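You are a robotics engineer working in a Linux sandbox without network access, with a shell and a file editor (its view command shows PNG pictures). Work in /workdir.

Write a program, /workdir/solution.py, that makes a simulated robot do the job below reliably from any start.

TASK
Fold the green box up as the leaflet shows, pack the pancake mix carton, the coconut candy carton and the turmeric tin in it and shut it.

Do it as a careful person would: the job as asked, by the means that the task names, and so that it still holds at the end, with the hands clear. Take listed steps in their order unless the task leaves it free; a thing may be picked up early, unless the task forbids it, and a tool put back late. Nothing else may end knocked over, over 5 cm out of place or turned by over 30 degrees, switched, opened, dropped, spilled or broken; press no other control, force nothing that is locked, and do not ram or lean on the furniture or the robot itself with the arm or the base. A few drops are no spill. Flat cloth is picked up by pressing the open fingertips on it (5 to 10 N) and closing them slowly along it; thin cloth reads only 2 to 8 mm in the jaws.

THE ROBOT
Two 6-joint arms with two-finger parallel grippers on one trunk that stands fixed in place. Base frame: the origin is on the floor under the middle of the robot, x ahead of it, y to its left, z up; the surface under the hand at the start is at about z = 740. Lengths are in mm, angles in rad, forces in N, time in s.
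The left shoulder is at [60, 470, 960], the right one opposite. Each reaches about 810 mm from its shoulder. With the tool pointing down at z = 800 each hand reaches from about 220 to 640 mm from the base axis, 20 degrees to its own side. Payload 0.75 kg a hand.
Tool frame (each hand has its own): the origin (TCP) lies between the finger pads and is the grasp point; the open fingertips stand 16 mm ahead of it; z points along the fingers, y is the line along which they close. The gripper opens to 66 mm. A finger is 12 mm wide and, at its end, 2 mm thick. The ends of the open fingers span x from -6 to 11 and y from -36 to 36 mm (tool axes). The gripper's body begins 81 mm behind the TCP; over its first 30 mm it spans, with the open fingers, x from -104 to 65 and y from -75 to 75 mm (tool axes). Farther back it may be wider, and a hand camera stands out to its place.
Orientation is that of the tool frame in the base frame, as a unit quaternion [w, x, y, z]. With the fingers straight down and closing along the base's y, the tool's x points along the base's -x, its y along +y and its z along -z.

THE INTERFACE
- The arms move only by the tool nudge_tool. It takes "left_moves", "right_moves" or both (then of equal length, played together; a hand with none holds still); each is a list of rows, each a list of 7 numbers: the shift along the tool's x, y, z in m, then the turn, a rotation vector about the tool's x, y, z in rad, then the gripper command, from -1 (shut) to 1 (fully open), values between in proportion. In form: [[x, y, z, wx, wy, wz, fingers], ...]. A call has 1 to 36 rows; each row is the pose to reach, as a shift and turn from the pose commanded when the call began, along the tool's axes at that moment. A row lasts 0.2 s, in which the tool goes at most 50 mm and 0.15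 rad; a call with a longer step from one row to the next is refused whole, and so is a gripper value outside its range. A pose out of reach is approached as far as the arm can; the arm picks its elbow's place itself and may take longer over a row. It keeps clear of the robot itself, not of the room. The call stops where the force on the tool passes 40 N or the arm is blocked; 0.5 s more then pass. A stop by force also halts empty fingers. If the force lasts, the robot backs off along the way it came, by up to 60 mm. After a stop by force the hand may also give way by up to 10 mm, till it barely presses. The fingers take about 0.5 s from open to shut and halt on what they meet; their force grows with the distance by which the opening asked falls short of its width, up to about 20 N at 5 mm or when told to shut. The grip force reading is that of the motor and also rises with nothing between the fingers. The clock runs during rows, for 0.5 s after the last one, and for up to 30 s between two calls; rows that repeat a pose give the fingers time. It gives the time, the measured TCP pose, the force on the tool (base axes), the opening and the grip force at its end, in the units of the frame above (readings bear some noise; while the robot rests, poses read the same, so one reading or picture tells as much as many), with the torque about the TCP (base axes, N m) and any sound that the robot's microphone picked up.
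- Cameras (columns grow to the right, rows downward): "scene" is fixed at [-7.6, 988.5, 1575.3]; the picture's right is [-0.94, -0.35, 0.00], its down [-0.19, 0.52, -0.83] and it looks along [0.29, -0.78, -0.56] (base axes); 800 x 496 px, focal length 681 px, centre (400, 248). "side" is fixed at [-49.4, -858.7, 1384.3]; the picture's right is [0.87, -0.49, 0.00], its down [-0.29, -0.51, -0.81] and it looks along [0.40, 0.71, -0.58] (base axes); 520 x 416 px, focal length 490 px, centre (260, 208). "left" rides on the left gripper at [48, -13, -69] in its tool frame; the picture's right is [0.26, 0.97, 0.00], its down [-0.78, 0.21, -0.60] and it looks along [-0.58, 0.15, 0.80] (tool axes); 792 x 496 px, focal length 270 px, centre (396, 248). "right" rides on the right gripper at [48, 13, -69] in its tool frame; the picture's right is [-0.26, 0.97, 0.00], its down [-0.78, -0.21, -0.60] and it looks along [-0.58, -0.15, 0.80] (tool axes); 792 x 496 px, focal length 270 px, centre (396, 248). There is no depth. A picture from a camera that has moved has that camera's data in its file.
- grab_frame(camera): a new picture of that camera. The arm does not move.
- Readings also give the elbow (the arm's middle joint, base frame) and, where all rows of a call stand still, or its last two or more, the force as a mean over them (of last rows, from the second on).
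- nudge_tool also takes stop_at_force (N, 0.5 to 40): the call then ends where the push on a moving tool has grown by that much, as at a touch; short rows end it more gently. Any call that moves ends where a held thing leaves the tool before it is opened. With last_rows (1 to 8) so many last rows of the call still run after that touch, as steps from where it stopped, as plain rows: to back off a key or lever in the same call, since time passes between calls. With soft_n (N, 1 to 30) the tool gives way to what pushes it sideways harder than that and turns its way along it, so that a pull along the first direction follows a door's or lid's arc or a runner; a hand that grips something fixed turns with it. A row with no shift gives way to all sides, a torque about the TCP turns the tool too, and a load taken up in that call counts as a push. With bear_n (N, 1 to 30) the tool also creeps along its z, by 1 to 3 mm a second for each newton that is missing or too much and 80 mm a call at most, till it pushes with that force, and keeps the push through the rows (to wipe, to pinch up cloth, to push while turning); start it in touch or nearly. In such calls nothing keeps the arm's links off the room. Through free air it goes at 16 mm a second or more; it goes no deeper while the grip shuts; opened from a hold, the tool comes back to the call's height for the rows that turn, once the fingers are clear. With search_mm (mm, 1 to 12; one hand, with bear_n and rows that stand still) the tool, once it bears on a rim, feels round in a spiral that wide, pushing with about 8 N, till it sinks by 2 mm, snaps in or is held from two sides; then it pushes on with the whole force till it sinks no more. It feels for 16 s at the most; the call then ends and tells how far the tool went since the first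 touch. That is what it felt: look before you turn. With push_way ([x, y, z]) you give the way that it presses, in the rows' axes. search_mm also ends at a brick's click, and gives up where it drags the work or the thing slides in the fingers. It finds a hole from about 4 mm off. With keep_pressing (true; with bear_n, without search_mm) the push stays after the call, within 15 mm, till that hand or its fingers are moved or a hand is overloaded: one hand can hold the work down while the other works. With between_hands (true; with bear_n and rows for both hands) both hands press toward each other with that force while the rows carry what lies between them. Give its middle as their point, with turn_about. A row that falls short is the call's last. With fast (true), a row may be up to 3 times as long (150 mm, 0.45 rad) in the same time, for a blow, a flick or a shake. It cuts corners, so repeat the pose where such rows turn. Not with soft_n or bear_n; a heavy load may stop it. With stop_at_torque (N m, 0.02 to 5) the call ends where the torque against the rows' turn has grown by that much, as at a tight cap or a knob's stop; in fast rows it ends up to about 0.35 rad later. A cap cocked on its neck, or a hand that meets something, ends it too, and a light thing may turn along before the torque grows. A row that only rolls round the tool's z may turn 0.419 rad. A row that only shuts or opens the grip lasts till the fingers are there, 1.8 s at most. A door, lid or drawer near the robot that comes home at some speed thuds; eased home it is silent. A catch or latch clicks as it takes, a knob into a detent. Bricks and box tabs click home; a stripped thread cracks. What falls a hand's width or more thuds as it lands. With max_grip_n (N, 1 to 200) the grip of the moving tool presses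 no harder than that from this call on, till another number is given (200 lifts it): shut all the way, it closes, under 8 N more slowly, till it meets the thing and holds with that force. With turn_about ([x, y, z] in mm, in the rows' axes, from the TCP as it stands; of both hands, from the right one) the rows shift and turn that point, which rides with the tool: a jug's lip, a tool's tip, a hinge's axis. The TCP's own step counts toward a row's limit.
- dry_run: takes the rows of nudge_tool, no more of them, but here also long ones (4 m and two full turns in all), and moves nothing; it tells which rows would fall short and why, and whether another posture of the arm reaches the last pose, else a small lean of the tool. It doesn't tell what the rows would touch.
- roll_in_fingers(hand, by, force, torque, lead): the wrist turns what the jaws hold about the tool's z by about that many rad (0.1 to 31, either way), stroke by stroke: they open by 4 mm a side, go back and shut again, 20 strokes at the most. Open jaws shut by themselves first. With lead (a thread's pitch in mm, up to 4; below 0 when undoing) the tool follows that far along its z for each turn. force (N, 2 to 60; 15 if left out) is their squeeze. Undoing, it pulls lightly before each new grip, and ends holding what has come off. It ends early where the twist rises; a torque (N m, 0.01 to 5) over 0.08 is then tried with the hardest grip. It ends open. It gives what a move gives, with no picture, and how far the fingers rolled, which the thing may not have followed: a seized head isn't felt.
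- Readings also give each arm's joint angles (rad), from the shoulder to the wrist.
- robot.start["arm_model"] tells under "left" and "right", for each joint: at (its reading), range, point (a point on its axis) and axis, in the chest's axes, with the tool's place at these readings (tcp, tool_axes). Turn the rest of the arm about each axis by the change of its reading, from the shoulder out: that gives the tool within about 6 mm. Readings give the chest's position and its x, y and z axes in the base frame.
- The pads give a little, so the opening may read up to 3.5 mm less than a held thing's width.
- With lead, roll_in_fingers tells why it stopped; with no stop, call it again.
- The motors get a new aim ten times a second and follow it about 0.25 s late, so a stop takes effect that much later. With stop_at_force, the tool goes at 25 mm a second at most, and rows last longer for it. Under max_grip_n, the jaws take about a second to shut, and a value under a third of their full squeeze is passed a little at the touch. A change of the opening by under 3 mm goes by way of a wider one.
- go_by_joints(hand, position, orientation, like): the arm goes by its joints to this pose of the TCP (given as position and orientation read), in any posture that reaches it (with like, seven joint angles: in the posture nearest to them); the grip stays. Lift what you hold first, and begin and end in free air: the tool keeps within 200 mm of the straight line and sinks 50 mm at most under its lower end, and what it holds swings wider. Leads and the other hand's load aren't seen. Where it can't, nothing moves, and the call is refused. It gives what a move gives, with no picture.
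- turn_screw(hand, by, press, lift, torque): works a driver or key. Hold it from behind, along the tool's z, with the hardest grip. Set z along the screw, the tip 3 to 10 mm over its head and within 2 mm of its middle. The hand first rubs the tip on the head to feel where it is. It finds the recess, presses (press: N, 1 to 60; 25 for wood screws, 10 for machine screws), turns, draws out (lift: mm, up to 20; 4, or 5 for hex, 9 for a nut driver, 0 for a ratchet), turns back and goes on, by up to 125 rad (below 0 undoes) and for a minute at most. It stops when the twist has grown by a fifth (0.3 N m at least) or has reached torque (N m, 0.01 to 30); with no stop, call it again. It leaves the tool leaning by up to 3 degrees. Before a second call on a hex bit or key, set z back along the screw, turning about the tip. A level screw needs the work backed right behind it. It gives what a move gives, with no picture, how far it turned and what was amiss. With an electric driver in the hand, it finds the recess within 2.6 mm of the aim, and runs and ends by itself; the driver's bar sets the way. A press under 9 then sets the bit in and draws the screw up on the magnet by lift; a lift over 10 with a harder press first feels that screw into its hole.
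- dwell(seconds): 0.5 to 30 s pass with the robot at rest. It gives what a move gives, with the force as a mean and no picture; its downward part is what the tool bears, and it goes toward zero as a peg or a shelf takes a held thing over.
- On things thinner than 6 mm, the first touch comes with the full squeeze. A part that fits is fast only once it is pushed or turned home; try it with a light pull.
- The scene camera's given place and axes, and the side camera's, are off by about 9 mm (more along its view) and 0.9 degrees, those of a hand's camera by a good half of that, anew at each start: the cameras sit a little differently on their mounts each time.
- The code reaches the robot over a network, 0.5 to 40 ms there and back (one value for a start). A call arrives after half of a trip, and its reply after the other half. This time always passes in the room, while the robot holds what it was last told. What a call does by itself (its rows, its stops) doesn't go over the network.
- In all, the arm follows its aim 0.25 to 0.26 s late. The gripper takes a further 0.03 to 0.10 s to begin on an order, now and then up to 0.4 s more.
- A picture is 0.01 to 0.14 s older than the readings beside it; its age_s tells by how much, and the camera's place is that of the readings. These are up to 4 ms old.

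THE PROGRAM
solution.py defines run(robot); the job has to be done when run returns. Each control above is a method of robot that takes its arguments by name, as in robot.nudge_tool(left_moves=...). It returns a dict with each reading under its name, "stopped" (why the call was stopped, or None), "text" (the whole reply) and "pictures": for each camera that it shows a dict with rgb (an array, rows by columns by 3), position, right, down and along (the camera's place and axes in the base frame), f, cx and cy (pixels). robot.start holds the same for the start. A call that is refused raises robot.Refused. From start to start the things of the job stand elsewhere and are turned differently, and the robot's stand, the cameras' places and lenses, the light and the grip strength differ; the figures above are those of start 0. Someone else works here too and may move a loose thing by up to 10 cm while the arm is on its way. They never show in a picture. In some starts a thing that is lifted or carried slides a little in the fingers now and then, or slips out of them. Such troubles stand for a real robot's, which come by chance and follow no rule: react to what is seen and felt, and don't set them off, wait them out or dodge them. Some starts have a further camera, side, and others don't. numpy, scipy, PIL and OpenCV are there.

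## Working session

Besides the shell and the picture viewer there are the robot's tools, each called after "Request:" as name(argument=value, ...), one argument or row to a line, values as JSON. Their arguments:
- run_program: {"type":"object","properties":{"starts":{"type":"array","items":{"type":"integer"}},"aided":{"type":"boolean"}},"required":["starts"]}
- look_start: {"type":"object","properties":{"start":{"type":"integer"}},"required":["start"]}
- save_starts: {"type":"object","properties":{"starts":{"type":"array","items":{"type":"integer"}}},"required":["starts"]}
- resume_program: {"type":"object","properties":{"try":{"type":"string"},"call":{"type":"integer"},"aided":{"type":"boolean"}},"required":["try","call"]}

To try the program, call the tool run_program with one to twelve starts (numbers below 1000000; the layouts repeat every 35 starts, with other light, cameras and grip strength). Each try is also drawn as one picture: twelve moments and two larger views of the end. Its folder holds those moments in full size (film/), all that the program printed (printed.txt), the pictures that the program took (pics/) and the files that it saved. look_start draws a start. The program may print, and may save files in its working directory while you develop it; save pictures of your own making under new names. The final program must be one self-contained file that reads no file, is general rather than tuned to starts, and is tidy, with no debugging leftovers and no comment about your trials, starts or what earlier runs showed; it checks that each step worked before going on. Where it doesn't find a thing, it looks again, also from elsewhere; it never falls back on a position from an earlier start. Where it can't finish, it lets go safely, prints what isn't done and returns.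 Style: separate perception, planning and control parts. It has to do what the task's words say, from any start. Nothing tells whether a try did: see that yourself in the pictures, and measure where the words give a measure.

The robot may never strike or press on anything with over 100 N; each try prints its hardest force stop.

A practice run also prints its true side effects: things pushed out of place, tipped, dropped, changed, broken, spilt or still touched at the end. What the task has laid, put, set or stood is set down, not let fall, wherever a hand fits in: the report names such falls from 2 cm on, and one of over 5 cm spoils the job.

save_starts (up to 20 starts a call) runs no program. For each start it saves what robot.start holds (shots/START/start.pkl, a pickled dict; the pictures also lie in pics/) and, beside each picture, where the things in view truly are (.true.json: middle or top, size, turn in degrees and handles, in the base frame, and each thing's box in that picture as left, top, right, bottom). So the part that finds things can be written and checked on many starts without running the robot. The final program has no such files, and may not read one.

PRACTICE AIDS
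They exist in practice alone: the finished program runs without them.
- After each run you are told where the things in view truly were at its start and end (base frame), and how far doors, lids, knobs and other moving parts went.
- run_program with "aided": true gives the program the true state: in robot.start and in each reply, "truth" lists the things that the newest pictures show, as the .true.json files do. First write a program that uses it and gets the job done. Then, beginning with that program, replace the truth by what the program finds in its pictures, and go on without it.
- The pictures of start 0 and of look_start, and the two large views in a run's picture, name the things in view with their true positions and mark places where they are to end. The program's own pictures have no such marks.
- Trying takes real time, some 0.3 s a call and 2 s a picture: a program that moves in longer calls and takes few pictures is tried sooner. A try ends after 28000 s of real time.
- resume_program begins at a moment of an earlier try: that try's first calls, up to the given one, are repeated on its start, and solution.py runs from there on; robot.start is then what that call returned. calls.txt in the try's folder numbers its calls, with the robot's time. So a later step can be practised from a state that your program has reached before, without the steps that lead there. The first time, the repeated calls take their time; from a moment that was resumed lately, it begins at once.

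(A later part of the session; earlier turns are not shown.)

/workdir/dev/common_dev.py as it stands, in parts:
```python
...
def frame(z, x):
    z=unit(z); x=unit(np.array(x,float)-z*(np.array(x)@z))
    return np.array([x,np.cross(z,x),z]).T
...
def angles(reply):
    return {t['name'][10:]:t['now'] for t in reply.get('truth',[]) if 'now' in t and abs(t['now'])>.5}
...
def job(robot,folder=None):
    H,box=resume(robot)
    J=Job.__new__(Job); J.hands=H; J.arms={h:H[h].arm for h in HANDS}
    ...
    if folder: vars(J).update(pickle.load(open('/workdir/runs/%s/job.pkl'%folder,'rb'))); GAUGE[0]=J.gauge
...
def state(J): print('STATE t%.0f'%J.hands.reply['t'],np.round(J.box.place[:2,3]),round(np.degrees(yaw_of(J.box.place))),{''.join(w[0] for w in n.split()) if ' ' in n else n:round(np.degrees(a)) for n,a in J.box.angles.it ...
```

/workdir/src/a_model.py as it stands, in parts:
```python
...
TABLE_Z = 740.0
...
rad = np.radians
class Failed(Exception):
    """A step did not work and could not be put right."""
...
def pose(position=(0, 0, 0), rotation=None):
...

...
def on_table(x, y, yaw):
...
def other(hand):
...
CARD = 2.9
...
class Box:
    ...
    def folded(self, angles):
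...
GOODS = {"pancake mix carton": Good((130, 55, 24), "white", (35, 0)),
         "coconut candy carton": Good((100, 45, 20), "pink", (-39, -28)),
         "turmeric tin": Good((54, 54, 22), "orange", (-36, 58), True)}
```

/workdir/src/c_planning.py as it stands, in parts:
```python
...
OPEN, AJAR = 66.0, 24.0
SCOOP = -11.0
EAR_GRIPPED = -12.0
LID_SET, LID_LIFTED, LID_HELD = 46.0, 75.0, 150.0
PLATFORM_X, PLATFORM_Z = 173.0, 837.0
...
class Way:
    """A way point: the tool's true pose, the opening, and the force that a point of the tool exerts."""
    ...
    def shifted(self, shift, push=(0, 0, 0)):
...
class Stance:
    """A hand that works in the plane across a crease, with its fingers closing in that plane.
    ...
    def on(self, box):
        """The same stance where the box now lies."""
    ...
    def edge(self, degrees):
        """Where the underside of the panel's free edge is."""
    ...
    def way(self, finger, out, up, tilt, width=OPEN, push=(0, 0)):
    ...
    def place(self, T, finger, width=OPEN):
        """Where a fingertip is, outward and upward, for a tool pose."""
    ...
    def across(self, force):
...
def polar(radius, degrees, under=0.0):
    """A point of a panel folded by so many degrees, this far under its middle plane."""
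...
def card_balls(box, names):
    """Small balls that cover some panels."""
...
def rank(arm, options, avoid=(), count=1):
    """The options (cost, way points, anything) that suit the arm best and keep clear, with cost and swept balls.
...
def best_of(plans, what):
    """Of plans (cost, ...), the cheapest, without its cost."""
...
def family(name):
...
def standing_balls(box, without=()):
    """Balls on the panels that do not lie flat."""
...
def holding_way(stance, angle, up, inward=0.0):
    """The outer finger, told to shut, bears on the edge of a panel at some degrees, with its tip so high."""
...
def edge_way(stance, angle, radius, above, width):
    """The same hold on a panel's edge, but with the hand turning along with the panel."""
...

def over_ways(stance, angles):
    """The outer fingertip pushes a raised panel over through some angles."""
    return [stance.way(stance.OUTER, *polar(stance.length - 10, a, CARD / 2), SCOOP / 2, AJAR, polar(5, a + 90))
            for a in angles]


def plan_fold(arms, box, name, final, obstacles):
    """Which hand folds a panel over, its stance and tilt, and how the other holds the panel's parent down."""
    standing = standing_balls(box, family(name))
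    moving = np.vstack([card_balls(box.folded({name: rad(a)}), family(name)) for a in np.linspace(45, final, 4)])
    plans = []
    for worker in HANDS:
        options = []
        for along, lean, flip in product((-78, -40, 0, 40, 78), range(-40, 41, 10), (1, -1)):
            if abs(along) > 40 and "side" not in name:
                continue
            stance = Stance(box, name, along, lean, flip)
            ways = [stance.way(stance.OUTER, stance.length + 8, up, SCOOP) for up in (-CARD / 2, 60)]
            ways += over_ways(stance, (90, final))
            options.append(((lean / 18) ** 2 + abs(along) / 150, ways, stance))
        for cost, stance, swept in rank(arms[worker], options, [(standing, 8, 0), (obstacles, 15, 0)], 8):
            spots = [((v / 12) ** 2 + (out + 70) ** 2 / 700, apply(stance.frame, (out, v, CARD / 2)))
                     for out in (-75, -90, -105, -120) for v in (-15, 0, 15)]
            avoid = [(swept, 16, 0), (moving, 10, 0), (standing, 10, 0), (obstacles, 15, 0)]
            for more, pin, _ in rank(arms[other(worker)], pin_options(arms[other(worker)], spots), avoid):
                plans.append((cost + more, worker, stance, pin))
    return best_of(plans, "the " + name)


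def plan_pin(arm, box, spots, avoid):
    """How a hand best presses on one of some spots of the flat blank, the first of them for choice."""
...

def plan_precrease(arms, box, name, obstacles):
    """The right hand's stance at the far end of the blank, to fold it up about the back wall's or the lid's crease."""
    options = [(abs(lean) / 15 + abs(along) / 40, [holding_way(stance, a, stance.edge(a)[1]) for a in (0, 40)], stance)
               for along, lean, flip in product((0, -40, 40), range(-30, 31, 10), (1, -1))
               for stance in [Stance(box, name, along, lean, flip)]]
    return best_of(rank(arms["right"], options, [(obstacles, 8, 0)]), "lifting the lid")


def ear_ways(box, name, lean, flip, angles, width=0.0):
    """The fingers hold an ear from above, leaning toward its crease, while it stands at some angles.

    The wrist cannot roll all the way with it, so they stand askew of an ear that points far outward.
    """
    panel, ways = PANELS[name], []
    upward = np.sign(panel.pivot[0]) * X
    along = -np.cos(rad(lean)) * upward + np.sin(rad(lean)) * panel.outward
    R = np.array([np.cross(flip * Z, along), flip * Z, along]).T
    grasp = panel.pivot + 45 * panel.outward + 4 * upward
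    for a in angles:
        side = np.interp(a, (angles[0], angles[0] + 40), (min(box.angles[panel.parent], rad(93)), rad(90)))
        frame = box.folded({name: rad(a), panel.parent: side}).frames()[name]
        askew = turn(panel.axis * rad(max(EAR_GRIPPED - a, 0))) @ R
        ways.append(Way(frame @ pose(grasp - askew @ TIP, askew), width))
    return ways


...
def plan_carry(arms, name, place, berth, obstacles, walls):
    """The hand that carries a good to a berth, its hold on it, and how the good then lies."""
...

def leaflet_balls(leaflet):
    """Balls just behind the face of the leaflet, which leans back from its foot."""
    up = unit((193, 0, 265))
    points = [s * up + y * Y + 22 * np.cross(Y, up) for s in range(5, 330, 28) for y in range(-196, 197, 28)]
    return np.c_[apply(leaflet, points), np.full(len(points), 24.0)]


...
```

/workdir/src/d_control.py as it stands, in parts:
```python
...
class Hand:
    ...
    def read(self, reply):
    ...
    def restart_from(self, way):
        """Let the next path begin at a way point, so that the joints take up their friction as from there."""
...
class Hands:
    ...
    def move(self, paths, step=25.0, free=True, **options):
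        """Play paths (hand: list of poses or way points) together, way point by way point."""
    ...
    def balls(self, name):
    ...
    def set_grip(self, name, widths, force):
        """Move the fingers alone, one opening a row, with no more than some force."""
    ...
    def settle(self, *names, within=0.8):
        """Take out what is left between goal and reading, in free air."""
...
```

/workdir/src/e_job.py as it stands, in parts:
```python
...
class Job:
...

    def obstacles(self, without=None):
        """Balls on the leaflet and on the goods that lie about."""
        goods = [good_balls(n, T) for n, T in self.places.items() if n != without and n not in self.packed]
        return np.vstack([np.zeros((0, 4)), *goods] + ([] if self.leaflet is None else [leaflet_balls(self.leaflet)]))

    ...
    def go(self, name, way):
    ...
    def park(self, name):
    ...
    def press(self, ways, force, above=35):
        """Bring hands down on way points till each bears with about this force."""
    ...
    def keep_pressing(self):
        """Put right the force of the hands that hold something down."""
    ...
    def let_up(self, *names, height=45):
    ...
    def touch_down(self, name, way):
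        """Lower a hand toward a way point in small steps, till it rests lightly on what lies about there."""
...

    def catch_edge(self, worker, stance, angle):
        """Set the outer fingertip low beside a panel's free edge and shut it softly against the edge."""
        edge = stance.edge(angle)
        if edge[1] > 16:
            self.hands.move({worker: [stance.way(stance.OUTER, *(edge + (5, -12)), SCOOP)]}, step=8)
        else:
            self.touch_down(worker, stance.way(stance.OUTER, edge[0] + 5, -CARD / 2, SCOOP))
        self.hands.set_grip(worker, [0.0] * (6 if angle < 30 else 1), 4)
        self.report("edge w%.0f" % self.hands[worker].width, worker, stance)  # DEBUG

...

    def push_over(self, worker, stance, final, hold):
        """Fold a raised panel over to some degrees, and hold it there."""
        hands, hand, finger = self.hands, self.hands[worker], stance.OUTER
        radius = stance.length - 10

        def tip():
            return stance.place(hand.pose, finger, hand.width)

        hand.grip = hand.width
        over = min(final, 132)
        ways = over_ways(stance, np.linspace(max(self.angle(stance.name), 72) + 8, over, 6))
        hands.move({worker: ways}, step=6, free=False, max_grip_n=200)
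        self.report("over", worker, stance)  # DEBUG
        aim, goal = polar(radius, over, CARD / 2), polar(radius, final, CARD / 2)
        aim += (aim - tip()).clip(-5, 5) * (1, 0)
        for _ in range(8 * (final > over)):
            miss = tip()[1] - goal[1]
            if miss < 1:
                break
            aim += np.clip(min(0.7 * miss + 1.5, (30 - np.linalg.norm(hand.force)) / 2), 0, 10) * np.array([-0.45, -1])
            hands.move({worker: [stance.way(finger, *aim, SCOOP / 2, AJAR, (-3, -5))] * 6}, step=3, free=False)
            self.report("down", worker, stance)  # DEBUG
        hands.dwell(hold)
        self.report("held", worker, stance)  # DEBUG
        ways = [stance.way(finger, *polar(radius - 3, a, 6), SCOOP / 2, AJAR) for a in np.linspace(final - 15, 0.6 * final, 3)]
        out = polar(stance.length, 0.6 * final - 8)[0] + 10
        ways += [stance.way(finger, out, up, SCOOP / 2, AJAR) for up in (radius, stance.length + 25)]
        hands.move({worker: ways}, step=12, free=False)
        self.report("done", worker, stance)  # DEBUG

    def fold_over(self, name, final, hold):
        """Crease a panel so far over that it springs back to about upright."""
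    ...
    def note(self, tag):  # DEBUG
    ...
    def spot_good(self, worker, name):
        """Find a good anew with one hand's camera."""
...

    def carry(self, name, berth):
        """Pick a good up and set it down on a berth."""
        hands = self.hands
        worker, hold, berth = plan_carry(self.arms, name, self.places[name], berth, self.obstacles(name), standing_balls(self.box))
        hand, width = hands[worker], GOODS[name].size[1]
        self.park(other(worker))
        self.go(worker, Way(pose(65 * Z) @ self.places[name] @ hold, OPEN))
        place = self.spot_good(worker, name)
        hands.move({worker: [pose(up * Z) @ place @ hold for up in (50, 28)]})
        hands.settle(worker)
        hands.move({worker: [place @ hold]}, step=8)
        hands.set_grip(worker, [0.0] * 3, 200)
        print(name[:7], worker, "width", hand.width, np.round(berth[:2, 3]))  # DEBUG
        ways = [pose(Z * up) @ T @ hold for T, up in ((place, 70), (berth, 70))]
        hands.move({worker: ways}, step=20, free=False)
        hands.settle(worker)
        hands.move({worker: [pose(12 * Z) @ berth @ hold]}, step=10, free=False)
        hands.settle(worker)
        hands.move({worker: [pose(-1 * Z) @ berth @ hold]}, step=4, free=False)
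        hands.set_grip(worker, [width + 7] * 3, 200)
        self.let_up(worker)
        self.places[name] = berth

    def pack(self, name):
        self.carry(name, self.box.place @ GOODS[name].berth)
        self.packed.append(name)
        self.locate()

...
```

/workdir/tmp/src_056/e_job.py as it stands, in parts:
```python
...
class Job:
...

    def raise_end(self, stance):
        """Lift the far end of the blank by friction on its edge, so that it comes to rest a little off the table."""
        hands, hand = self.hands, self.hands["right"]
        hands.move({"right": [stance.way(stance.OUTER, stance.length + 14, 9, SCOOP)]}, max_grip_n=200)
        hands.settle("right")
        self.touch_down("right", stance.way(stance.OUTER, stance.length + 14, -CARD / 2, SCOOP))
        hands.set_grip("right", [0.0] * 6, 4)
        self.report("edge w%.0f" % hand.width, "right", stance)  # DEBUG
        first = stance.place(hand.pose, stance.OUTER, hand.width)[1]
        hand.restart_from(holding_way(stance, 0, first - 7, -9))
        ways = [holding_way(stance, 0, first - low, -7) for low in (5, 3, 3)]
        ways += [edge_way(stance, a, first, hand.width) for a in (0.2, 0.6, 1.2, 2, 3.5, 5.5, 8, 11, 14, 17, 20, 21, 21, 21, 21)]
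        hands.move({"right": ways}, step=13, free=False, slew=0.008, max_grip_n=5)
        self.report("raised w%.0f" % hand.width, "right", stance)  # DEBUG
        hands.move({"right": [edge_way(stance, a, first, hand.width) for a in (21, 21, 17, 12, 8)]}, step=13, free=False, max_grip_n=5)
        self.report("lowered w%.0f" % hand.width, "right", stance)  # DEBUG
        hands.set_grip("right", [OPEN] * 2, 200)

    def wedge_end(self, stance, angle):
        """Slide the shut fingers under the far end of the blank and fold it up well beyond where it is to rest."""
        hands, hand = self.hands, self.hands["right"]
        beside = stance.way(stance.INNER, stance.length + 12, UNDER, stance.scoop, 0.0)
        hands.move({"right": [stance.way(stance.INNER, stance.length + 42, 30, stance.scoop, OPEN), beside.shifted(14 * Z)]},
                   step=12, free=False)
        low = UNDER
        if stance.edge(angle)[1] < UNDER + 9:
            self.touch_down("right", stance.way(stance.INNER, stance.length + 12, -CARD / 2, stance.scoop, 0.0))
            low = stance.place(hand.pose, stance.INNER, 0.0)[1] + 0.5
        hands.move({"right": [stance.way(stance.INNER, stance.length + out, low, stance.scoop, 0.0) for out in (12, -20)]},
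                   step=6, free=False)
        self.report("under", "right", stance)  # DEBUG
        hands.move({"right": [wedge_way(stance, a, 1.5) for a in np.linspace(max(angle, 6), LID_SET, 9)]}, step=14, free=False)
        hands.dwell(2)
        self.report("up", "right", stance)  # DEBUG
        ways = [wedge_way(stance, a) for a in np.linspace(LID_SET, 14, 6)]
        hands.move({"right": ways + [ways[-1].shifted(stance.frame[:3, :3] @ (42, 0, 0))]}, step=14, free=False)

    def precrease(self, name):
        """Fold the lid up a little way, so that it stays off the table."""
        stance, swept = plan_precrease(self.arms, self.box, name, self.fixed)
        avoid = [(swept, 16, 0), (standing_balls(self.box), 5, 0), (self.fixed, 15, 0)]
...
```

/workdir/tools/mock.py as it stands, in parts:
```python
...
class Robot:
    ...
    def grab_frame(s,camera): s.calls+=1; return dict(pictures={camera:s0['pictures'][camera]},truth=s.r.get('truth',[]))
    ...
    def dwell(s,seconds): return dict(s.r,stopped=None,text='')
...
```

```bash
cd /workdir; cp -r src tmp/src_060; python3 - <<'EOF'
import re
p='src/e_job.py'; s=open(p).read()
a=s.index('    def catch_edge('); b=s.index('    def push_over(')
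new='''    def raise_end(self, stance):
        """Lift the lid's end of the blank by friction on its edge, so that it comes to rest a little off the table."""
        hands, hand = self.hands, self.hands["right"]
        hands.move({"right": [stance.way(stance.OUTER, stance.length + 14, 9, SCOOP)]}, max_grip_n=200)
        hands.settle("right")
        self.touch_down("right", stance.way(stance.OUTER, stance.length + 14, -CARD / 2, SCOOP))
        hands.set_grip("right", [0.0] * 6, 4)
        self.report("edge w%.0f" % hand.width, "right", stance)  # DEBUG
        first = stance.place(hand.pose, stance.OUTER, hand.width)[1]
        hand.restart_from(holding_way(stance, 0, first - 7, -9))
        ways = [holding_way(stance, 0, first - low, -7) for low in (5, 3, 3)]
        ways += [edge_way(stance, a, stance.length + 14, first, OPEN) for a in (0.2, 0.6, 1.2, 2, 3.5, 5.5, 8, 11, 14, 17, 20, 23, 23, 23)]
        hands.move({"right": ways}, step=13, free=False, slew=0.008, max_grip_n=5)
        self.report("raised w%.0f" % hand.width, "right", stance)  # DEBUG
        hands.move({"right": [edge_way(stance, a, stance.length + 14, first, OPEN) for a in (23, 23, 18, 13, 9)]}, step=13, free=False, max_grip_n=5)
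        self.report("lowered w%.0f" % hand.width, "right", stance)  # DEBUG
        hands.set_grip("right", [OPEN] * 2, 200)

    def bend_lid(self, stance, angle):
        """Get a fingertip under the lid's end and fold it up well beyond where it is to rest."""
        hands = self.hands
        out, up = stance.edge(angle)
        low = max(up - 16, 2.5)
        hands.move({"right": [stance.way(stance.OUTER, out + 14, low + rise, RAMP) for rise in (20, 0)]}, step=12, free=False)
        hands.settle("right")
        hands.move({"right": [stance.way(stance.OUTER, out - 22, low, RAMP)]}, step=6, free=False)
        self.report("under", "right", stance)  # DEBUG
        hands.move({"right": bending_ways(stance, np.linspace(angle + 4, LID_SET, 12))}, step=20, free=False)
        hands.dwell(4)
        self.report("up", "right", stance)  # DEBUG
        ways = bending_ways(stance, np.linspace(LID_SET, 0.4 * LID_SET, 6))
        hands.move({"right": ways + [ways[-1].shifted(stance.frame[:3, :3] @ (45, 0, 20))]}, step=20, free=False)

    def crease_lid(self):
        """Fold the lid up some way, so that it stays off the table."""
        stance, swept = plan_precrease(self.arms, self.box, "lid", self.obstacles())
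        lid = card_balls(self.box.folded({"lid": rad(LID_SET)}), family("lid"))
        pin = plan_pin(self.arms["left"], self.box, [(0, 128)], [(swept, 16, 0), (lid, 8, 0), (self.obstacles(), 15, 0)])
        self.park("left")
        self.go("right", stance.way(stance.OUTER, stance.length + 14, 30, SCOOP))
        self.press({"left": pin}, 20)
        for _ in range(5):
            self.locate()
            if self.angle("lid") > 2.5:
                break
            self.raise_end(stance.on(self.box))
        state(self)  # DEBUG
        self.bend_lid(stance.on(self.box), self.angle("lid"))
        self.let_up("left")
        self.locate()

    def lift_panel(self, worker, stance):
        """Let the blank rise off the table, get a fingertip under a panel's edge, and press the blank down again.

        The edge stays up on the finger, which then carries it on till it stands steeply.
        """
        hands, holder = self.hands, other(worker)
        pin, _, push = self.pins[holder]
        angle = self.angle(stance.name)
        hands.move({worker: [stance.way(stance.OUTER, stance.length + 7, up, SCOOP) for up in (14, 2)]}, step=8, max_grip_n=200)
        hands.settle(worker)
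        hands.move({holder: [pin.shifted(up * Z) for up in (0, 8, 26, 14)]}, step=10, free=False)
        self.tipnote("risen", worker, stance)  # DEBUG
        start = stance.way(stance.OUTER, stance.length + 2, 2, SCOOP).T
        ways = {worker: [Way(start, width) for width in (62, 56, 52, 47, 42, 34, 20, 0)],
                holder: [pin.shifted(up * Z, -Z * push * share) for up, share in
                         ((13, 0), (11, 0), (8, 0.1), (5, 0.25), (2, 0.45), (0, 0.7), (0, 1), (0, 1))]}
        hands.move(ways, step=50, free=False, max_grip_n=7)
        self.tipnote("pressed", worker, stance)  # DEBUG
        ways = [holding_way(stance, a, stance.edge(a)[1] - 9, 4) for a in (14, 18, 24, 31, 39, 47, 55, 62, 66)]
        hands.move({worker: ways}, step=20, free=False, slew=0.010, max_grip_n=7)
        self.tipnote("raised", worker, stance)  # DEBUG

    def tipnote(self, tag, worker, stance):  # DEBUG
        r = self.hands.robot.grab_frame(camera="scene"); b = {t["name"]: t for t in r["truth"]}["green box"]  # DEBUG
        print(" ", tag, b["centre"], b["yaw"], b.get("tilt"), angles(r), "tip", np.round(stance.place(self.hands[worker].pose, 1, self.hands[worker].width), 1), "w%.0f" % self.hands[worker].width, np.round(stance.across(self.hands[worker].force)), np.round(self.hands[other(worker)].force))  # DEBUG

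    def get_behind(self, worker, stance):
        """Lift a panel till it is seen to lean on the fingertip. Gives the stance as the box then lies."""
        for _ in range(3):
            self.keep_pressing()
            self.locate()
            rest = self.angle(stance.name)
            self.lift_panel(worker, stance.on(self.box))
            self.locate()
            stance, hand = stance.on(self.box), self.hands[worker]
            tip = stance.place(hand.pose, stance.OUTER, hand.width)
            if self.angle(stance.name) > max(52, rest + 2) or os.environ.get("MOCK"):
                return stance
            self.hands.set_grip(worker, [OPEN], 200)
            self.hands.move({worker: [stance.way(stance.OUTER, out, stance.length + 12, SCOOP)
                                      for out in (tip[0] + 20, stance.length + 9)]}, step=12, free=False)
        raise Failed(f"the {stance.name} could not be lifted")

'''
s=s[:a]+new+s[b:]
open(p,'w').write(s)
p='src/c_planning.py'; s=open(p).read()
s=s.replace("SCOOP = -11.0\n","SCOOP, RAMP = -11.0, -32.0\n").replace("LID_SET, LID_LIFTED, LID_HELD = 46.0,","LID_SET, LID_LIFTED, LID_HELD = 80.0,")
s=s.replace('''def over_ways(''','''def bending_ways(stance, angles):
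    """The outer fingertip lies under the lid's end, at some angles."""
    return [stance.way(stance.OUTER, *polar(stance.length - 24, a, 9 - a / 14), RAMP + a / 4) for a in angles]


def over_ways(''')
a=s.index('def plan_precrease'); b=s.index('def ear_ways')
s=s[:a]+'''def plan_precrease(arms, box, name, obstacles):
    """The right hand's stance at the lid's end of the blank, to fold the lid up."""
    options = [(abs(lean) / 15 + abs(along) / 40, [holding_way(stance, 0, 0), edge_way(stance, 23, stance.length + 14, 0, OPEN)]
                + bending_ways(stance, (0, 40, LID_SET)), stance)
               for along, lean, flip in product((0, -40, 40), range(-30, 31, 10), (1, -1))
               for stance in [Stance(box, name, along, lean, flip)]]
    return best_of(rank(arms["right"], options, [(obstacles, 8, 0)]), "lifting the lid")


'''+s[b:]
open(p,'w').write(s)
EOF
sed -n '/^def edge_way/,/^$/p' tmp/src_056/c_planning.py
cat > dev/e26.py <<'EOF'
def run(robot):
    J=job(robot,'060_start25'); H=J.hands
    state(J)
    J.crease_lid(); state(J)
    flat=J.box.folded({'lid':0})
    name='pancake mix carton'
    J.box=flat
    J.carry(name,flat.place@pose((0,275,CARD)))
    J.note('weighted')
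    J.locate(); J.box=J.box.folded({'lid':0,'back':0})
    try: J.fold_over('far side',158,5)
    except Failed as e: print('FAIL',e)
    J.note('end')
EOF
tools/build.sh dev/common_dev.py dev/e26.py; cd tmp; N=60 python3 ../tools/mock.py ../runs/060_start25 83 2>&1 | cut -c1-200 | tail -40
```

```text
def edge_way(stance, angle, above, width):
    """The same hold on a long panel's edge, but with the hand turning along with the panel."""
    tip = polar(stance.length + 13 - (OPEN - width) / 2, angle, -above)
    way = stance.way(stance.OUTER, *tip, SCOOP + angle, width, polar(-2, angle))
    return Way(way.T, 0.0, way.push, way.at)

resumed at 114.80_412.0_-84.4.pkl off 0.00
STATE t115 [395.  13.] 170 {}
  plan lifting the lid 0.0
  plan holding the box 2.6
edge w0 tip [215.2 -20.5] r,u 215.2 -20.5 F [-0. -2.] ang 0.0 [0. 0.]
raised w0 tip [202.6  61.1] r,u 202.6 61.1 F [-0. -2.] ang 0.0 [0. 0.]
lowered w0 tip [214.4  10.3] r,u 214.4 10.3 F [-0. -2.] ang 0.0 [0. 0.]
edge w0 tip [215.6 -20.3] r,u 215.6 -20.3 F [-0. -2.] ang 0.0 [0. 0.]
raised w0 tip [202.5  61.2] r,u 202.5 61.2 F [-0. -2.] ang 0.0 [0. 0.]
lowered w0 tip [212.6  11.1] r,u 212.6 11.1 F [-0. -2.] ang 0.0 [0. 0.]
edge w0 tip [215.1 -20.2] r,u 215.1 -20.2 F [-0. -2.] ang 0.0 [0. 0.]
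raised w0 tip [202.5  61.3] r,u 202.5 61.3 F [-0. -2.] ang 0.0 [0. 0.]
lowered w0 tip [211.4  11.6] r,u 211.4 11.6 F [-0. -2.] ang 0.0 [0. 0.]
edge w0 tip [214.7 -20.2] r,u 214.7 -20.2 F [-0. -2.] ang 0.0 [0. 0.]
raised w0 tip [202.5  61.3] r,u 202.5 61.3 F [-0. -2.] ang 0.0 [0. 0.]
lowered w0 tip [210.6  12. ] r,u 210.6 12.0 F [-0. -2.] ang 0.0 [0. 0.]
edge w0 tip [214.5 -20.2] r,u 214.5 -20.2 F [-0. -2.] ang 0.0 [0. 0.]
raised w0 tip [202.5  61.4] r,u 202.5 61.4 F [-0. -2.] ang 0.0 [0. 0.]
lowered w0 tip [210.2  12.2] r,u 210.2 12.2 F [-0. -2.] ang 0.0 [0. 0.]
STATE t115 [395.  13.] 170 {}
under tip [207.5  -3.2] r,u 207.5 -3.2 F [-0. -2.] ang 0.0 [0. 0.]
up tip [ 40.4 185.5] r,u 40.4 185.5 F [-0. -2.] ang 0.0 [0. 0.]
STATE t115 [395.  13.] 170 {}
  plan carrying the pancake mix carton 0.1
  spot pancake [195. -22.] 0.14
pancake right width 0.0 [ 346. -257.]
weighted [397.0, 15.0, 742.0] 171.0 0 {}
  plan the far side 7.1
== far side right -78 30 1 pin [-90.  -0.   1.] [ 0.62 -0.41 -0.67]
  risen [397.0, 15.0, 742.0] 171.0 0 {} tip [63.2  9.2] w66 [-0. -2.] [-1.  0. -3.]
  pressed [397.0, 15.0, 742.0] 171.0 0 {} tip [23.2 18.2] w0 [-0. -2.] [-1.  0. -3.]
  raised [397.0, 15.0, 742.0] 171.0 0 {} tip [-12.1  49.6] w0 [-0. -2.] [-1.  0. -3.]
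over tip [-37.5  30.4] r,u -37.4 30.5 F [-0. -2.] ang 0.1 [0. 0.]
down tip [-40.9   3.6] r,u -40.9 3.7 F [-0. -2.] ang 0.1 [0. 0.]
held tip [-40.9   3.6] r,u -40.9 3.7 F [-0. -2.] ang 0.1 [0. 0.]
done tip [15.8 83.6] r,u 15.9 83.6 F [-0. -2.] ang 0.1 [0. 0.]
end [397.0, 15.0, 742.0] 171.0 0 {}

mock time 227 calls 203
```

```bash
cd /workdir; python3 - <<'EOF'
p='src/e_job.py'; s=open(p).read()
s=s.replace("""        ways += [edge_way(stance, a, stance.length + 14, first, OPEN) for a in (0.2,""","""        radius, width = stance.length + 13 - (OPEN - hand.width) / 2, hand.width
        ways += [edge_way(stance, a, radius, first, width) for a in (0.2,""")
s=s.replace("edge_way(stance, a, stance.length + 14, first, OPEN) for a in (23,","edge_way(stance, a, radius, first, width) for a in (23,")
open(p,'w').write(s)
EOF
sed -i 's/avoid = \[(swept, 16, 0), (moving, 10, 0)/avoid = [(swept, 26, 0), (moving, 10, 0)/' src/c_planning.py
tools/build.sh dev/common_dev.py dev/e26.py; cd tmp; N=60 python3 ../tools/mock.py ../runs/060_start25 83 2>&1 | cut -c1-200 | grep "plan\|==\|rror"
```

```text
  plan lifting the lid 0.0
  plan holding the box 2.6
  plan carrying the pancake mix carton 0.1
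  plan the far side 8.2
== far side right -78 30 1 pin [-105.    0.    1.] [ 0.61 -0.42 -0.67]
```

Request:
resume_program(
  try="060_start25",
  call=83,
  aided=true,
)

```text
start 25: the program ran to its end; ended at 263 s after 125 calls; force stops 0; side effects: kit box is still touched; picture: runs/061_start25/film.png
truly, at the start (base frame, mm): green box middle [373.0, -59.0, 741.0], turned 165.0 degrees; pancake mix carton middle [463.0, -484.0, 752.0], turned -158.0 degrees; green box inside top [372.0, -60.0, 743.0], turned 165.0 degrees; coconut candy carton middle [448.0, 234.0, 750.0], turned 4.0 degrees; turmeric tin middle [314.0, 267.0, 751.0], turned -145.0 degrees; green box back wall middle [340.0, -177.0, 741.0], turned to -0.0 degrees (shut 90.0, open 0.0); green box left back ear middle [454.0, -208.0, 741.0], turned to 0.0 degrees (shut 90.0, open 0.0); green box right front ear middle [292.0, 91.0, 741.0], turned to -0.0 degrees (shut 90.0, open 0.0); green box wall top middle [413.0, 89.0, 741.0], turned to -0.0 degrees (shut 90.0, open 0.0); green box lid middle [308.0, -291.0, 741.0], turned to 0.0 degrees (shut 90.0, open 0.0); green box inner wall middle [421.0, 117.0, 741.0], turned to -0.0 degrees (shut 90.0, open 0.0); green box front wall middle [405.0, 60.0, 741.0], turned to -0.0 degrees (shut 90.0, open 0.0); green box left lid wing middle [411.0, -323.0, 741.0], turned to 0.0 degrees (shut 90.0, open 0.0); green box right back ear middle [226.0, -145.0, 741.0], turned to 0.0 degrees (shut 90.0, open 0.0); green box left side middle [486.0, -90.0, 741.0], turned to 0.0 degrees (shut 90.0, open 0.0); green box right side middle [259.0, -27.0, 741.0], turned to 0.0 degrees (shut 90.0, open 0.0)
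truly, at the end (base frame, mm): green box middle [409.0, 173.0, 741.0], turned 164.0 degrees; pancake mix carton middle [462.0, -481.0, 752.0], turned -158.0 degrees; green box inside top [409.0, 171.0, 743.0], turned 164.0 degrees; coconut candy carton middle [460.0, 418.0, 750.0], turned 1.0 degrees; turmeric tin middle [323.0, 398.0, 751.0], turned -145.0 degrees; green box back wall middle [376.0, 54.0, 741.0], turned to 0.0 degrees (shut 90.0, open 0.0); green box left side middle [523.0, 141.0, 742.0], turned to 0.1 degrees (shut 90.0, open 0.0); green box right side middle [295.0, 204.0, 742.0], turned to 0.2 degrees (shut 90.0, open 0.0); green box left back ear middle [490.0, 23.0, 742.0], turned to 0.2 degrees (shut 90.0, open 0.0); green box right back ear middle [263.0, 86.0, 742.0], turned to 0.3 degrees (shut 90.0, open 0.0); green box front wall middle [442.0, 292.0, 742.0], turned to 0.1 degrees (shut 90.0, open 0.0); green box left front ear middle [556.0, 259.0, 742.0], turned to 0.1 degrees (shut 90.0, open 0.0); green box wall top middle [450.0, 320.0, 742.0], turned to 0.5 degrees (shut 90.0, open 0.0); green box right front ear middle [328.0, 322.0, 742.0], turned to 0.1 degrees (shut 90.0, open 0.0); green box lid middle [347.0, -52.0, 779.0], turned to 24.4 degrees (shut 90.0, open 0.0); green box left lid wing middle [450.0, -84.0, 781.0], turned to 0.1 degrees (shut 90.0, open 0.0)
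truly, parts that move: green box back wall turns from 90 (shut) to 0 (open) degrees: -0 at the start, -2.2 to -0 on the way, 0 at the end; green box left back ear turns from 90 (shut) to 0 (open) degrees: 0 at the start, 0 to 0.2 on the way, 0.2 at the end; green box right front ear turns from 90 (shut) to 0 (open) degrees: -0 at the start, -0 to 0.1 on the way, 0.1 at the end; green box wall top turns from 90 (shut) to 0 (open) degrees: -0 at the start, -0 to 0.5 on the way, 0.5 at the end; green box lid turns from 90 (shut) to 0 (open) degrees: 0 at the start, 0 to 80 on the way, 24.4 at the end; green box inner wall turns from 90 (shut) to 0 (open) degrees: -0 at the start, -0 to -0 on the way, -0 at the end; green box front wall turns from 90 (shut) to 0 (open) degrees: -0 at the start, -0.1 to 0.1 on the way, 0.1 at the end; green box left lid wing turns from 90 (shut) to 0 (open) degrees: 0 at the start, 0 to 0.1 on the way, 0.1 at the end
resumed at 114.80_412.1_-84.4.pkl off 0.30
STATE t115 [395.  13.] 170 {}
  plan lifting the lid 0.0
  plan holding the box 2.6
edge w35 tip [230.4  -1.6] r,u 230.4 -1.6 F [7. 3.] ang 0.0 [0. 0.]
raised w31 tip [212.9  88. ] r,u 230.4 0.7 F [10.  2.] ang 22.3 [-2.  1.]
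lowered w31 tip [227.8  34.3] r,u 230.3 1.1 F [8. 2.] ang 8.3 [-2.  1.]
STATE t148 [396.  15.] 170 {'lid': 4}
under tip [206.8   2.1] r,u 204.9 -28.5 F [4. 2.] ang 8.5 [0. 0.]
up tip [ 39.6 197.9] r,u 201.8 -4.7 F [ 3. -1.] ang 80.0 [0. 0.]
STATE t169 [396.  15.] 170 {'lid': 35}
  plan carrying the pancake mix carton 0.1
  spot pancake [-2.  4.] 0.75
pancake right width 54.2 [ 347. -255.]
stopped: stopped in row 9 (right hand): the held thing left the tool; the commanded pose is now the measured one [array([-0.5,  0.8,  0. ]), array([-3.9, -0.8, -1. ])]
weighted [409.0, 173.0, 742.0] 164.0 0 {'lid': 23.3}
  plan the far side 17.7
== far side left -40 -30 -1 pin [-105.    0.    1.] [ 0.6   0.44 -0.67]
  risen [409.0, 173.0, 741.0] 164.0 0 {'lid': 24.2} tip [58.6  4.3] w66 [ 7. -2.] [-2. -4.  2.]
  pressed [409.0, 173.0, 741.0] 164.0 0 {'lid': 24.2} tip [25.   9.7] w0 [-2. -1.] [-2. -4. 20.]
  raised [409.0, 173.0, 741.0] 164.0 0 {'lid': 24.2} tip [-8.5 39.4] w0 [ 7. -2.] [-1. -2. 20.]
  risen [409.0, 173.0, 741.0] 164.0 0 {'lid': 24.2} tip [62.4  6.7] w66 [-8. -0.] [-2. -4.  2.]
  pressed [409.0, 173.0, 741.0] 164.0 0 {'lid': 24.4} tip [24.5  7.4] w0 [ 8. -2.] [-2.  0. 21.]
  raised [409.0, 173.0, 741.0] 164.0 0 {'lid': 24.4} tip [-8.4 39.3] w0 [ 7. -2.] [ 0. -1. 20.]
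  risen [409.0, 173.0, 741.0] 164.0 0 {'lid': 24.4} tip [62.8  8.4] w66 [-1. -1.] [-1. -4.  1.]
  pressed [409.0, 173.0, 741.0] 164.0 0 {'lid': 24.4} tip [26.2  6.6] w1 [ 4. -2.] [-2. -2. 21.]
  raised [409.0, 173.0, 741.0] 164.0 0 {'lid': 24.4} tip [-6.9 39.1] w1 [ 7. -2.] [-1. -2. 21.]
FAIL the far side could not be lifted
end [409.0, 173.0, 741.0] 164.0 0 {'lid': 24.4}
```

View /workdir/runs/061_start25/film.png

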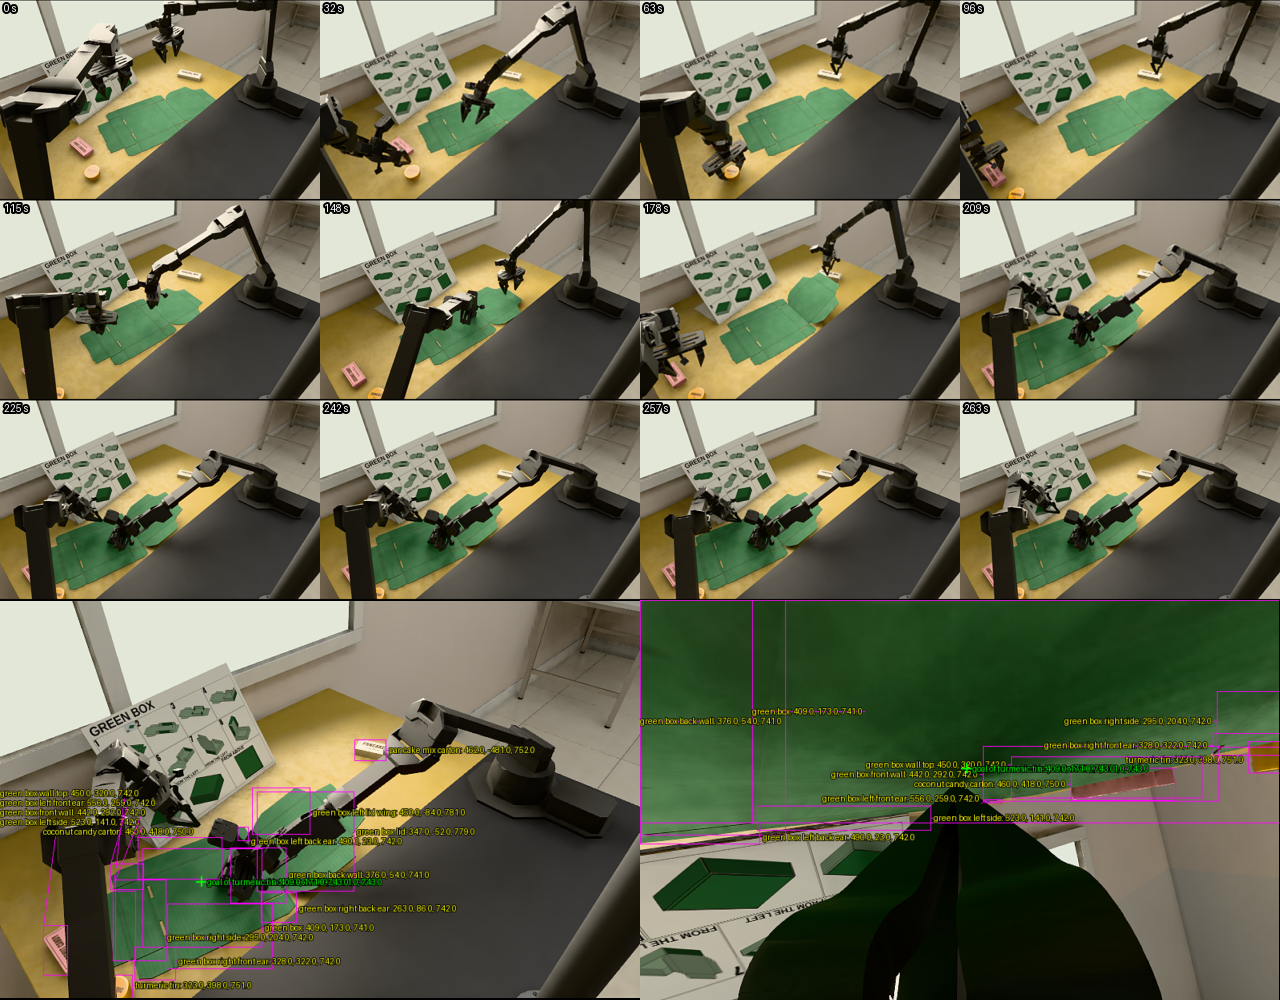

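```bash
cd /workdir; awk '$2>166 && $2<200' runs/061_start25/calls.txt | cut -c1-90; ls runs/061_start25/film; grep -n "pancake" runs/060_start13/printed.txt; grep -n -A1 "pancake.*width" runs/060_start13/printed.txt | cut -c1-200
```

```text
119 166.8 s nudge_tool
120 168.7 s nudge_tool
121 168.8 s grab_frame
122 168.8 s grab_frame
123 168.9 s grab_frame
124 172.7 s nudge_tool
125 174.7 s nudge_tool
126 174.7 s grab_frame
127 176.1 s nudge_tool
128 176.8 s nudge_tool
129 177.6 s nudge_tool
130 178.3 s nudge_tool
131 179.6 s nudge_tool
132 181.4 s nudge_tool
133 183.6 s nudge_tool
134 185.9 s nudge_tool
135 186.7 s nudge_tool
136 187.4 s nudge_tool
137 188.1 s nudge_tool
138 189.9 s nudge_tool
139 190.6 s nudge_tool
140 191.3 s nudge_tool
141 192.1 s nudge_tool
142 193.4 s nudge_tool
143 195.0 s nudge_tool
144 196.9 s nudge_tool
145 196.9 s grab_frame
146 197.0 s grab_frame
147 197.0 s grab_frame
148 197.1 s grab_frame
00_0s.png
01_32s.png
02_63s.png
03_96s.png
04_115s.png
05_148s.png
06_178s.png
07_209s.png
08_225s.png
09_242s.png
10_257s.png
11_263s.png
5:  plan carrying the pancake mix carton 0.2
6:  spot pancake [3. 2.] 0.9
7:pancake right width 54.2 [ 520. -440.]
7:pancake right width 54.2 [ 520. -440.]
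8-stopped: stopped in row 9 (right hand): the held thing left the tool; the commanded pose is now the measured one [array([ 0.6, -0.8, -0.2]), array([-4. , -0.8, -1. ])]
```

```bash
cd /workdir; sed -n '/^def find_good/,$p' src/b_perception.py; sed -n '/^def overview/,/^def find_blank/p' src/b_perception.py
```

```text
def find_good(views, name, near=None):
    """A good's rough place on the table, anywhere or within 160 mm of a place, and how well it shows."""
    good = GOODS[name]
    height = 0.8 * good.size[2]
    own, table = overview(views, good.kind, height), overview(views, "table", height)
    if near is not None:
        own = own * (np.linalg.norm(GRID - near[:2, 3], axis=2) < 160 + good.size[0] / 2)
    x, y = good.size[:2] / 2 + 10
    rim = [rectangle(s * x, s * (x + 14), -y, y) for s in (1, -1)] + [rectangle(-x, x, s * y, s * (y + 14)) for s in (1, -1)]
    layers = [([good.foot], 2 * own - table), (rim, 0.7 * table - 1.5 * own)]
    return best_match(layers, [0.0] if good.round else rad(np.arange(0, 180, 7.5)), 100)


def fit_good(views, name, guess, height=0.0):
    """A good's place from its outline in the pictures, and how sharply that outline shows, from 0 to 1."""
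    good = GOODS[name]
    corners = np.vstack([good.foot + Z * height, good.foot + Z * (height + good.size[2])])

    def contrast(values, spread):
        place, steps = on_table(*values[:2], values[2] / 40), []
        for view in views:
            points = apply(place, corners)
            if view.local(points)[:, 2].min() < 30:
                continue
            hull = cv2.convexHull(view.project(points).astype(np.float32))[:, 0]
            sides = np.roll(hull, -1, axis=0) - hull
            share = np.linspace(0.05, 0.95, 2 if good.round else 10)[:, None, None]
            outward = spread * view.f / np.linalg.norm(view.local(place[:3, 3])) * sides[:, ::-1] * (1, -1)
            outward /= np.linalg.norm(sides, axis=1, keepdims=True) + 1e-6
            step = sum(s * view.sample(view.kinds[good.kind], hull + share * sides - s * k * outward)
                       for s in (1, -1) for k in (0.33, 0.67, 1)) / 3
            steps.append(np.average(np.nan_to_num(step).mean(axis=0), weights=np.linalg.norm(sides, axis=1)))
        return -np.sum(np.square(np.maximum(steps, 0)))

    values = np.array([*guess[:2, 3], 40 * yaw_of(guess)])
    for spread in (16, 7, 3):
        simplex = values + np.vstack([np.zeros(3), spread * 0.7 * np.eye(3)])
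        result = minimize(contrast, values, (spread,), "Nelder-Mead", options={"initial_simplex": simplex, "xatol": 0.2, "fatol": 1e-3})
        values = result.x
    return pose(Z * height) @ on_table(*values[:2], values[2] / 40), np.sqrt(-result.fun / len(views))
def overview(views, kind, height=0.0):
    """On the grid, the share of a kind among all that the pictures show there."""
    seen = sum(view.from_above(k, height) for view in views for k in view.kinds)
    return sum(view.from_above(kind, height) for view in views) / (seen + 0.3)


def find_blank(views):
```

```bash
cd /workdir; python3 - <<'EOF'
p='src/e_job.py'; s=open(p).read()
a=s.index('    def carry('); b=s.index('    def pack(')
new='''    def pick_up(self, name, berth):
        """Take a good off what it lies on. Gives the hand, its hold on the good, and how the good is to lie."""
        hands = self.hands
        worker, hold, berth = plan_carry(self.arms, name, self.places[name], berth, self.obstacles(name), standing_balls(self.box))
        self.park(other(worker))
        self.go(worker, Way(pose(65 * Z) @ self.places[name] @ hold, OPEN))
        place = self.spot_good(worker, name)
        hands.move({worker: [pose(up * Z) @ place @ hold for up in (50, 28)]})
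        hands.settle(worker)
        hands.move({worker: [place @ hold]}, step=8)
        hands.set_grip(worker, [0.0] * 4, 200)
        print(name[:7], worker, "width", hands[worker].width, hands.reply[worker + "_gripper_force"], np.round(berth[:2, 3]))  # DEBUG
        hands.move({worker: [pose(up * Z) @ place @ hold for up in (14, 14, 14)]}, step=4, free=False)
        print("  lifted", hands[worker].width, hands[worker].force)  # DEBUG
        return worker, hold, berth

    def carry(self, name, berth):
        """Pick a good up and set it down on a berth. One that slips out is looked for and taken again."""
        hands, width = self.hands, GOODS[name].size[1]
        for _ in range(5):
            worker, hold, end = self.pick_up(name, berth)
            height = TABLE_Z + carrying_height(self.places[name], end, np.vstack([self.obstacles(name), standing_balls(self.box)]))
            ways = [pose((*T[:2, 3], height), T[:3, :3]) @ hold for T in (self.places[name], end)]
            for path, step in ((ways[:1], 15), (ways, 20), ([pose(12 * Z) @ end @ hold], 10)):
                if abs(hands[worker].width - width + 1) < 5:
                    hands.move({worker: path}, step=step, free=False)
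                    hands.settle(worker)
                    print("  carried", hands[worker].width, hands[worker].force)  # DEBUG
            if abs(hands[worker].width - width + 1) < 5:
                hands.move({worker: [pose(-1 * Z) @ end @ hold]}, step=4, free=False)
                hands.set_grip(worker, [width + 7] * 3, 200)
                self.let_up(worker)
                self.places[name] = end
                return
            hands.set_grip(worker, [OPEN] * 2, 200)
            self.let_up(worker)
        raise Failed(f"the {name} could not be carried")

'''
s=s[:a]+new+s[b:]
open(p,'w').write(s)
p='src/c_planning.py'; s=open(p).read()
s=s.replace('''def leaflet_balls(''','''def carrying_height(start, end, balls):
    """How far above the table a good has to travel, to pass over what stands between two places."""
    track = np.linspace(start[:2, 3], end[:2, 3], 15)
    near = cdist(balls[:, :2], track).min(axis=1) < 85
    return (balls[near, 2] + balls[near, 3] - TABLE_Z).max(initial=5) + 14


def leaflet_balls(''')
open(p,'w').write(s)
EOF
cat > dev/e26.py <<'EOF'
def run(robot):
    J=job(robot,'060_start25'); H=J.hands
    J.places['turmeric tin']=on_table(320,400,0); J.places['coconut candy carton']=on_table(460,420,0)
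    state(J)
    name='pancake mix carton'
    pc=plan_carry
    globals()['plan_carry']=lambda a,n,p,b,o,w:pc(a,n,p,b,o,w[:0])
    J.carry(name,J.box.place@pose((0,285,CARD)))
    J.note('weighted')
    J.locate(); J.box=J.box.folded({'lid':0,'back':0})
    try: J.fold_over('far side',158,5)
    except Failed as e: print('FAIL',e)
    J.note('end')
EOF
sed -i 's/np.vstack(\[self.obstacles(name), standing_balls(self.box)\]))$/np.vstack([self.obstacles(name, False), standing_balls(self.box)]))/' src/e_job.py
python3 - <<'EOF'
p='/workdir/src/e_job.py'; s=open(p).read()
s=s.replace("def obstacles(self, without=None):","def obstacles(self, without=None, leaflet=True):").replace("([] if self.leaflet is None else [leaflet_balls(self.leaflet)]))","([leaflet_balls(self.leaflet)] if leaflet and self.leaflet is not None else []))")
open(p,'w').write(s)
EOF
tools/build.sh dev/common_dev.py dev/e26.py; cd tmp; N=60 python3 ../tools/mock.py ../runs/061_start25 120 2>&1 | cut -c1-200 | tail -5
```

```text
    hands.move({worker: [pose(up * Z) @ place @ hold for up in (50, 28)]})
    ~~~~~~~~~~^^^^^^^^^^^^^^^^^^^^^^^^^^^^^^^^^^^^^^^^^^^^^^^^^^^^^^^^^^^^
  File "/workdir/solution.py", line 1239, in move
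    raise Failed(f"the {h} hand cannot reach {np.round(way.T[:3, 3])}")
solution.Failed: the right hand cannot reach [ 687. -617.  810.]
```

Request:
resume_program(
  try="061_start25",
  call=120,
  aided=true,
)

```text
start 25: the program ran to its end; ended at 268 s after 89 calls; force stops 0; side effects: kit box is still touched; picture: runs/062_start25/film.png
truly, at the start (base frame, mm): green box middle [373.0, -59.0, 741.0], turned 165.0 degrees; pancake mix carton middle [463.0, -484.0, 752.0], turned -158.0 degrees; green box inside top [372.0, -60.0, 743.0], turned 165.0 degrees; coconut candy carton middle [448.0, 234.0, 750.0], turned 4.0 degrees; turmeric tin middle [314.0, 267.0, 751.0], turned -145.0 degrees; green box back wall middle [340.0, -177.0, 741.0], turned to -0.0 degrees (shut 90.0, open 0.0); green box left back ear middle [454.0, -208.0, 741.0], turned to 0.0 degrees (shut 90.0, open 0.0); green box right front ear middle [292.0, 91.0, 741.0], turned to -0.0 degrees (shut 90.0, open 0.0); green box wall top middle [413.0, 89.0, 741.0], turned to -0.0 degrees (shut 90.0, open 0.0); green box lid middle [308.0, -291.0, 741.0], turned to 0.0 degrees (shut 90.0, open 0.0); green box inner wall middle [421.0, 117.0, 741.0], turned to -0.0 degrees (shut 90.0, open 0.0); green box front wall middle [405.0, 60.0, 741.0], turned to -0.0 degrees (shut 90.0, open 0.0); green box left lid wing middle [411.0, -323.0, 741.0], turned to 0.0 degrees (shut 90.0, open 0.0); green box right back ear middle [226.0, -145.0, 741.0], turned to 0.0 degrees (shut 90.0, open 0.0); green box left side middle [486.0, -90.0, 741.0], turned to 0.0 degrees (shut 90.0, open 0.0); green box right side middle [259.0, -27.0, 741.0], turned to 0.0 degrees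 (shut 90.0, open 0.0)
truly, at the end (base frame, mm): green box middle [397.0, 17.0, 741.0], turned 171.0 degrees; pancake mix carton middle [351.0, -262.0, 755.0], turned 172.0 degrees; green box inside top [397.0, 15.0, 743.0], turned 171.0 degrees; coconut candy carton middle [460.0, 418.0, 750.0], turned 1.0 degrees; turmeric tin middle [323.0, 398.0, 751.0], turned -145.0 degrees; green box back wall middle [378.0, -105.0, 741.0], turned to 0.1 degrees (shut 90.0, open 0.0); green box left back ear middle [495.0, -122.0, 742.0], turned to 0.2 degrees (shut 90.0, open 0.0); green box right back ear middle [262.0, -86.0, 742.0], turned to 0.3 degrees (shut 90.0, open 0.0); green box left side middle [514.0, -1.0, 742.0], turned to 0.1 degrees (shut 90.0, open 0.0); green box right side middle [280.0, 35.0, 742.0], turned to 0.2 degrees (shut 90.0, open 0.0); green box lid middle [360.0, -222.0, 741.0], turned to -0.0 degrees (shut 90.0, open 0.0); green box left lid wing middle [466.0, -242.0, 742.0], turned to 0.1 degrees (shut 90.0, open 0.0); green box right lid wing middle [253.0, -208.0, 742.0], turned to 0.5 degrees (shut 90.0, open 0.0); leaflet middle [705.0, -20.0, 873.0], turned -81.0 degrees; green box front wall middle [416.0, 139.0, 742.0], turned to 0.0 degrees (shut 90.0, open 0.0); green box left front ear middle [533.0, 120.0, 742.0], turned to 0.0 degrees (shut 90.0, open 0.0)
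truly, parts that move: green box back wall turns from 90 (shut) to 0 (open) degrees: -0 at the start, -2.7 to 0.1 on the way, 0.1 at the end; green box left back ear turns from 90 (shut) to 0 (open) degrees: 0 at the start, 0 to 0.2 on the way, 0.2 at the end; green box right front ear turns from 90 (shut) to 0 (open) degrees: -0 at the start, -0 to -0 on the way, 0 at the end; green box wall top turns from 90 (shut) to 0 (open) degrees: -0 at the start, -0 to 0.5 on the way, 0.5 at the end; green box lid turns from 90 (shut) to 0 (open) degrees: 0 at the start, 0 to 80 on the way, -0 at the end; green box inner wall turns from 90 (shut) to 0 (open) degrees: -0 at the start, -0 to -0 on the way, -0 at the end; green box front wall turns from 90 (shut) to 0 (open) degrees: -0 at the start, -0 to -0 on the way, 0 at the end; green box left lid wing turns from 90 (shut) to 0 (open) degrees: 0 at the start, 0 to 0.1 on the way, 0.1 at the end
resumed at 168.70_378.9_-323.5.pkl off 0.70
STATE t169 [396.  15.] 170 {'lid': 35}
  plan carrying the pancake mix carton 0.1
  spot pancake [-2.  4.] 0.73
pancake right width 54.2 30.6 [ 346. -265.]
  lifted 54.2 [ 1.3 -0.2 -4.3]
  carried 54.2 [ 1.3  0.4 -1.5]
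  carried 54.2 [-3.1 -2.4 -2. ]
  carried 54.2 [ 2.9  0.8 -3.8]
weighted [398.0, 17.0, 743.0] 171.0 0 {'lid': 2.3, 'lid flap': 1.3, 'back wall': -2.7}
  plan the far side 8.3
== far side right -78 30 1 pin [-105.   -0.    1.] [ 0.61 -0.42 -0.67]
  risen [398.0, 17.0, 742.0] 171.0 0 {} tip [58.3  2.5] w66 [ 3. -1.] [-1.  4.  2.]
  pressed [398.0, 17.0, 741.0] 171.0 0 {} tip [24.2 12.5] w0 [ 4. -2.] [ 0. -1. 20.]
  raised [398.0, 17.0, 741.0] 171.0 0 {} tip [-10.1  44.8] w0 [ 4. -2.] [ 0. -1. 20.]
  risen [398.0, 17.0, 742.0] 171.0 0 {} tip [60.8  2.1] w66 [-3.  3.] [-1.  4.  2.]
  pressed [398.0, 17.0, 741.0] 171.0 0 {} tip [24.2 13.3] w0 [ 3. -2.] [-1.  2. 19.]
  raised [398.0, 17.0, 741.0] 171.0 0 {} tip [-9.3 44.8] w0 [ 4. -2.] [-1.  2. 20.]
  risen [398.0, 17.0, 742.0] 171.0 0 {} tip [59.7  1.9] w66 [1. 4.] [-1.  4.  2.]
  pressed [397.0, 17.0, 741.0] 171.0 0 {} tip [24.  12.6] w0 [ 1. -0.] [-1.  0. 20.]
  raised [397.0, 17.0, 741.0] 171.0 0 {} tip [-9.8 44.6] w0 [ 4. -2.] [-1.  0. 21.]
FAIL the far side could not be lifted
end [397.0, 17.0, 741.0] 171.0 0 {}
```

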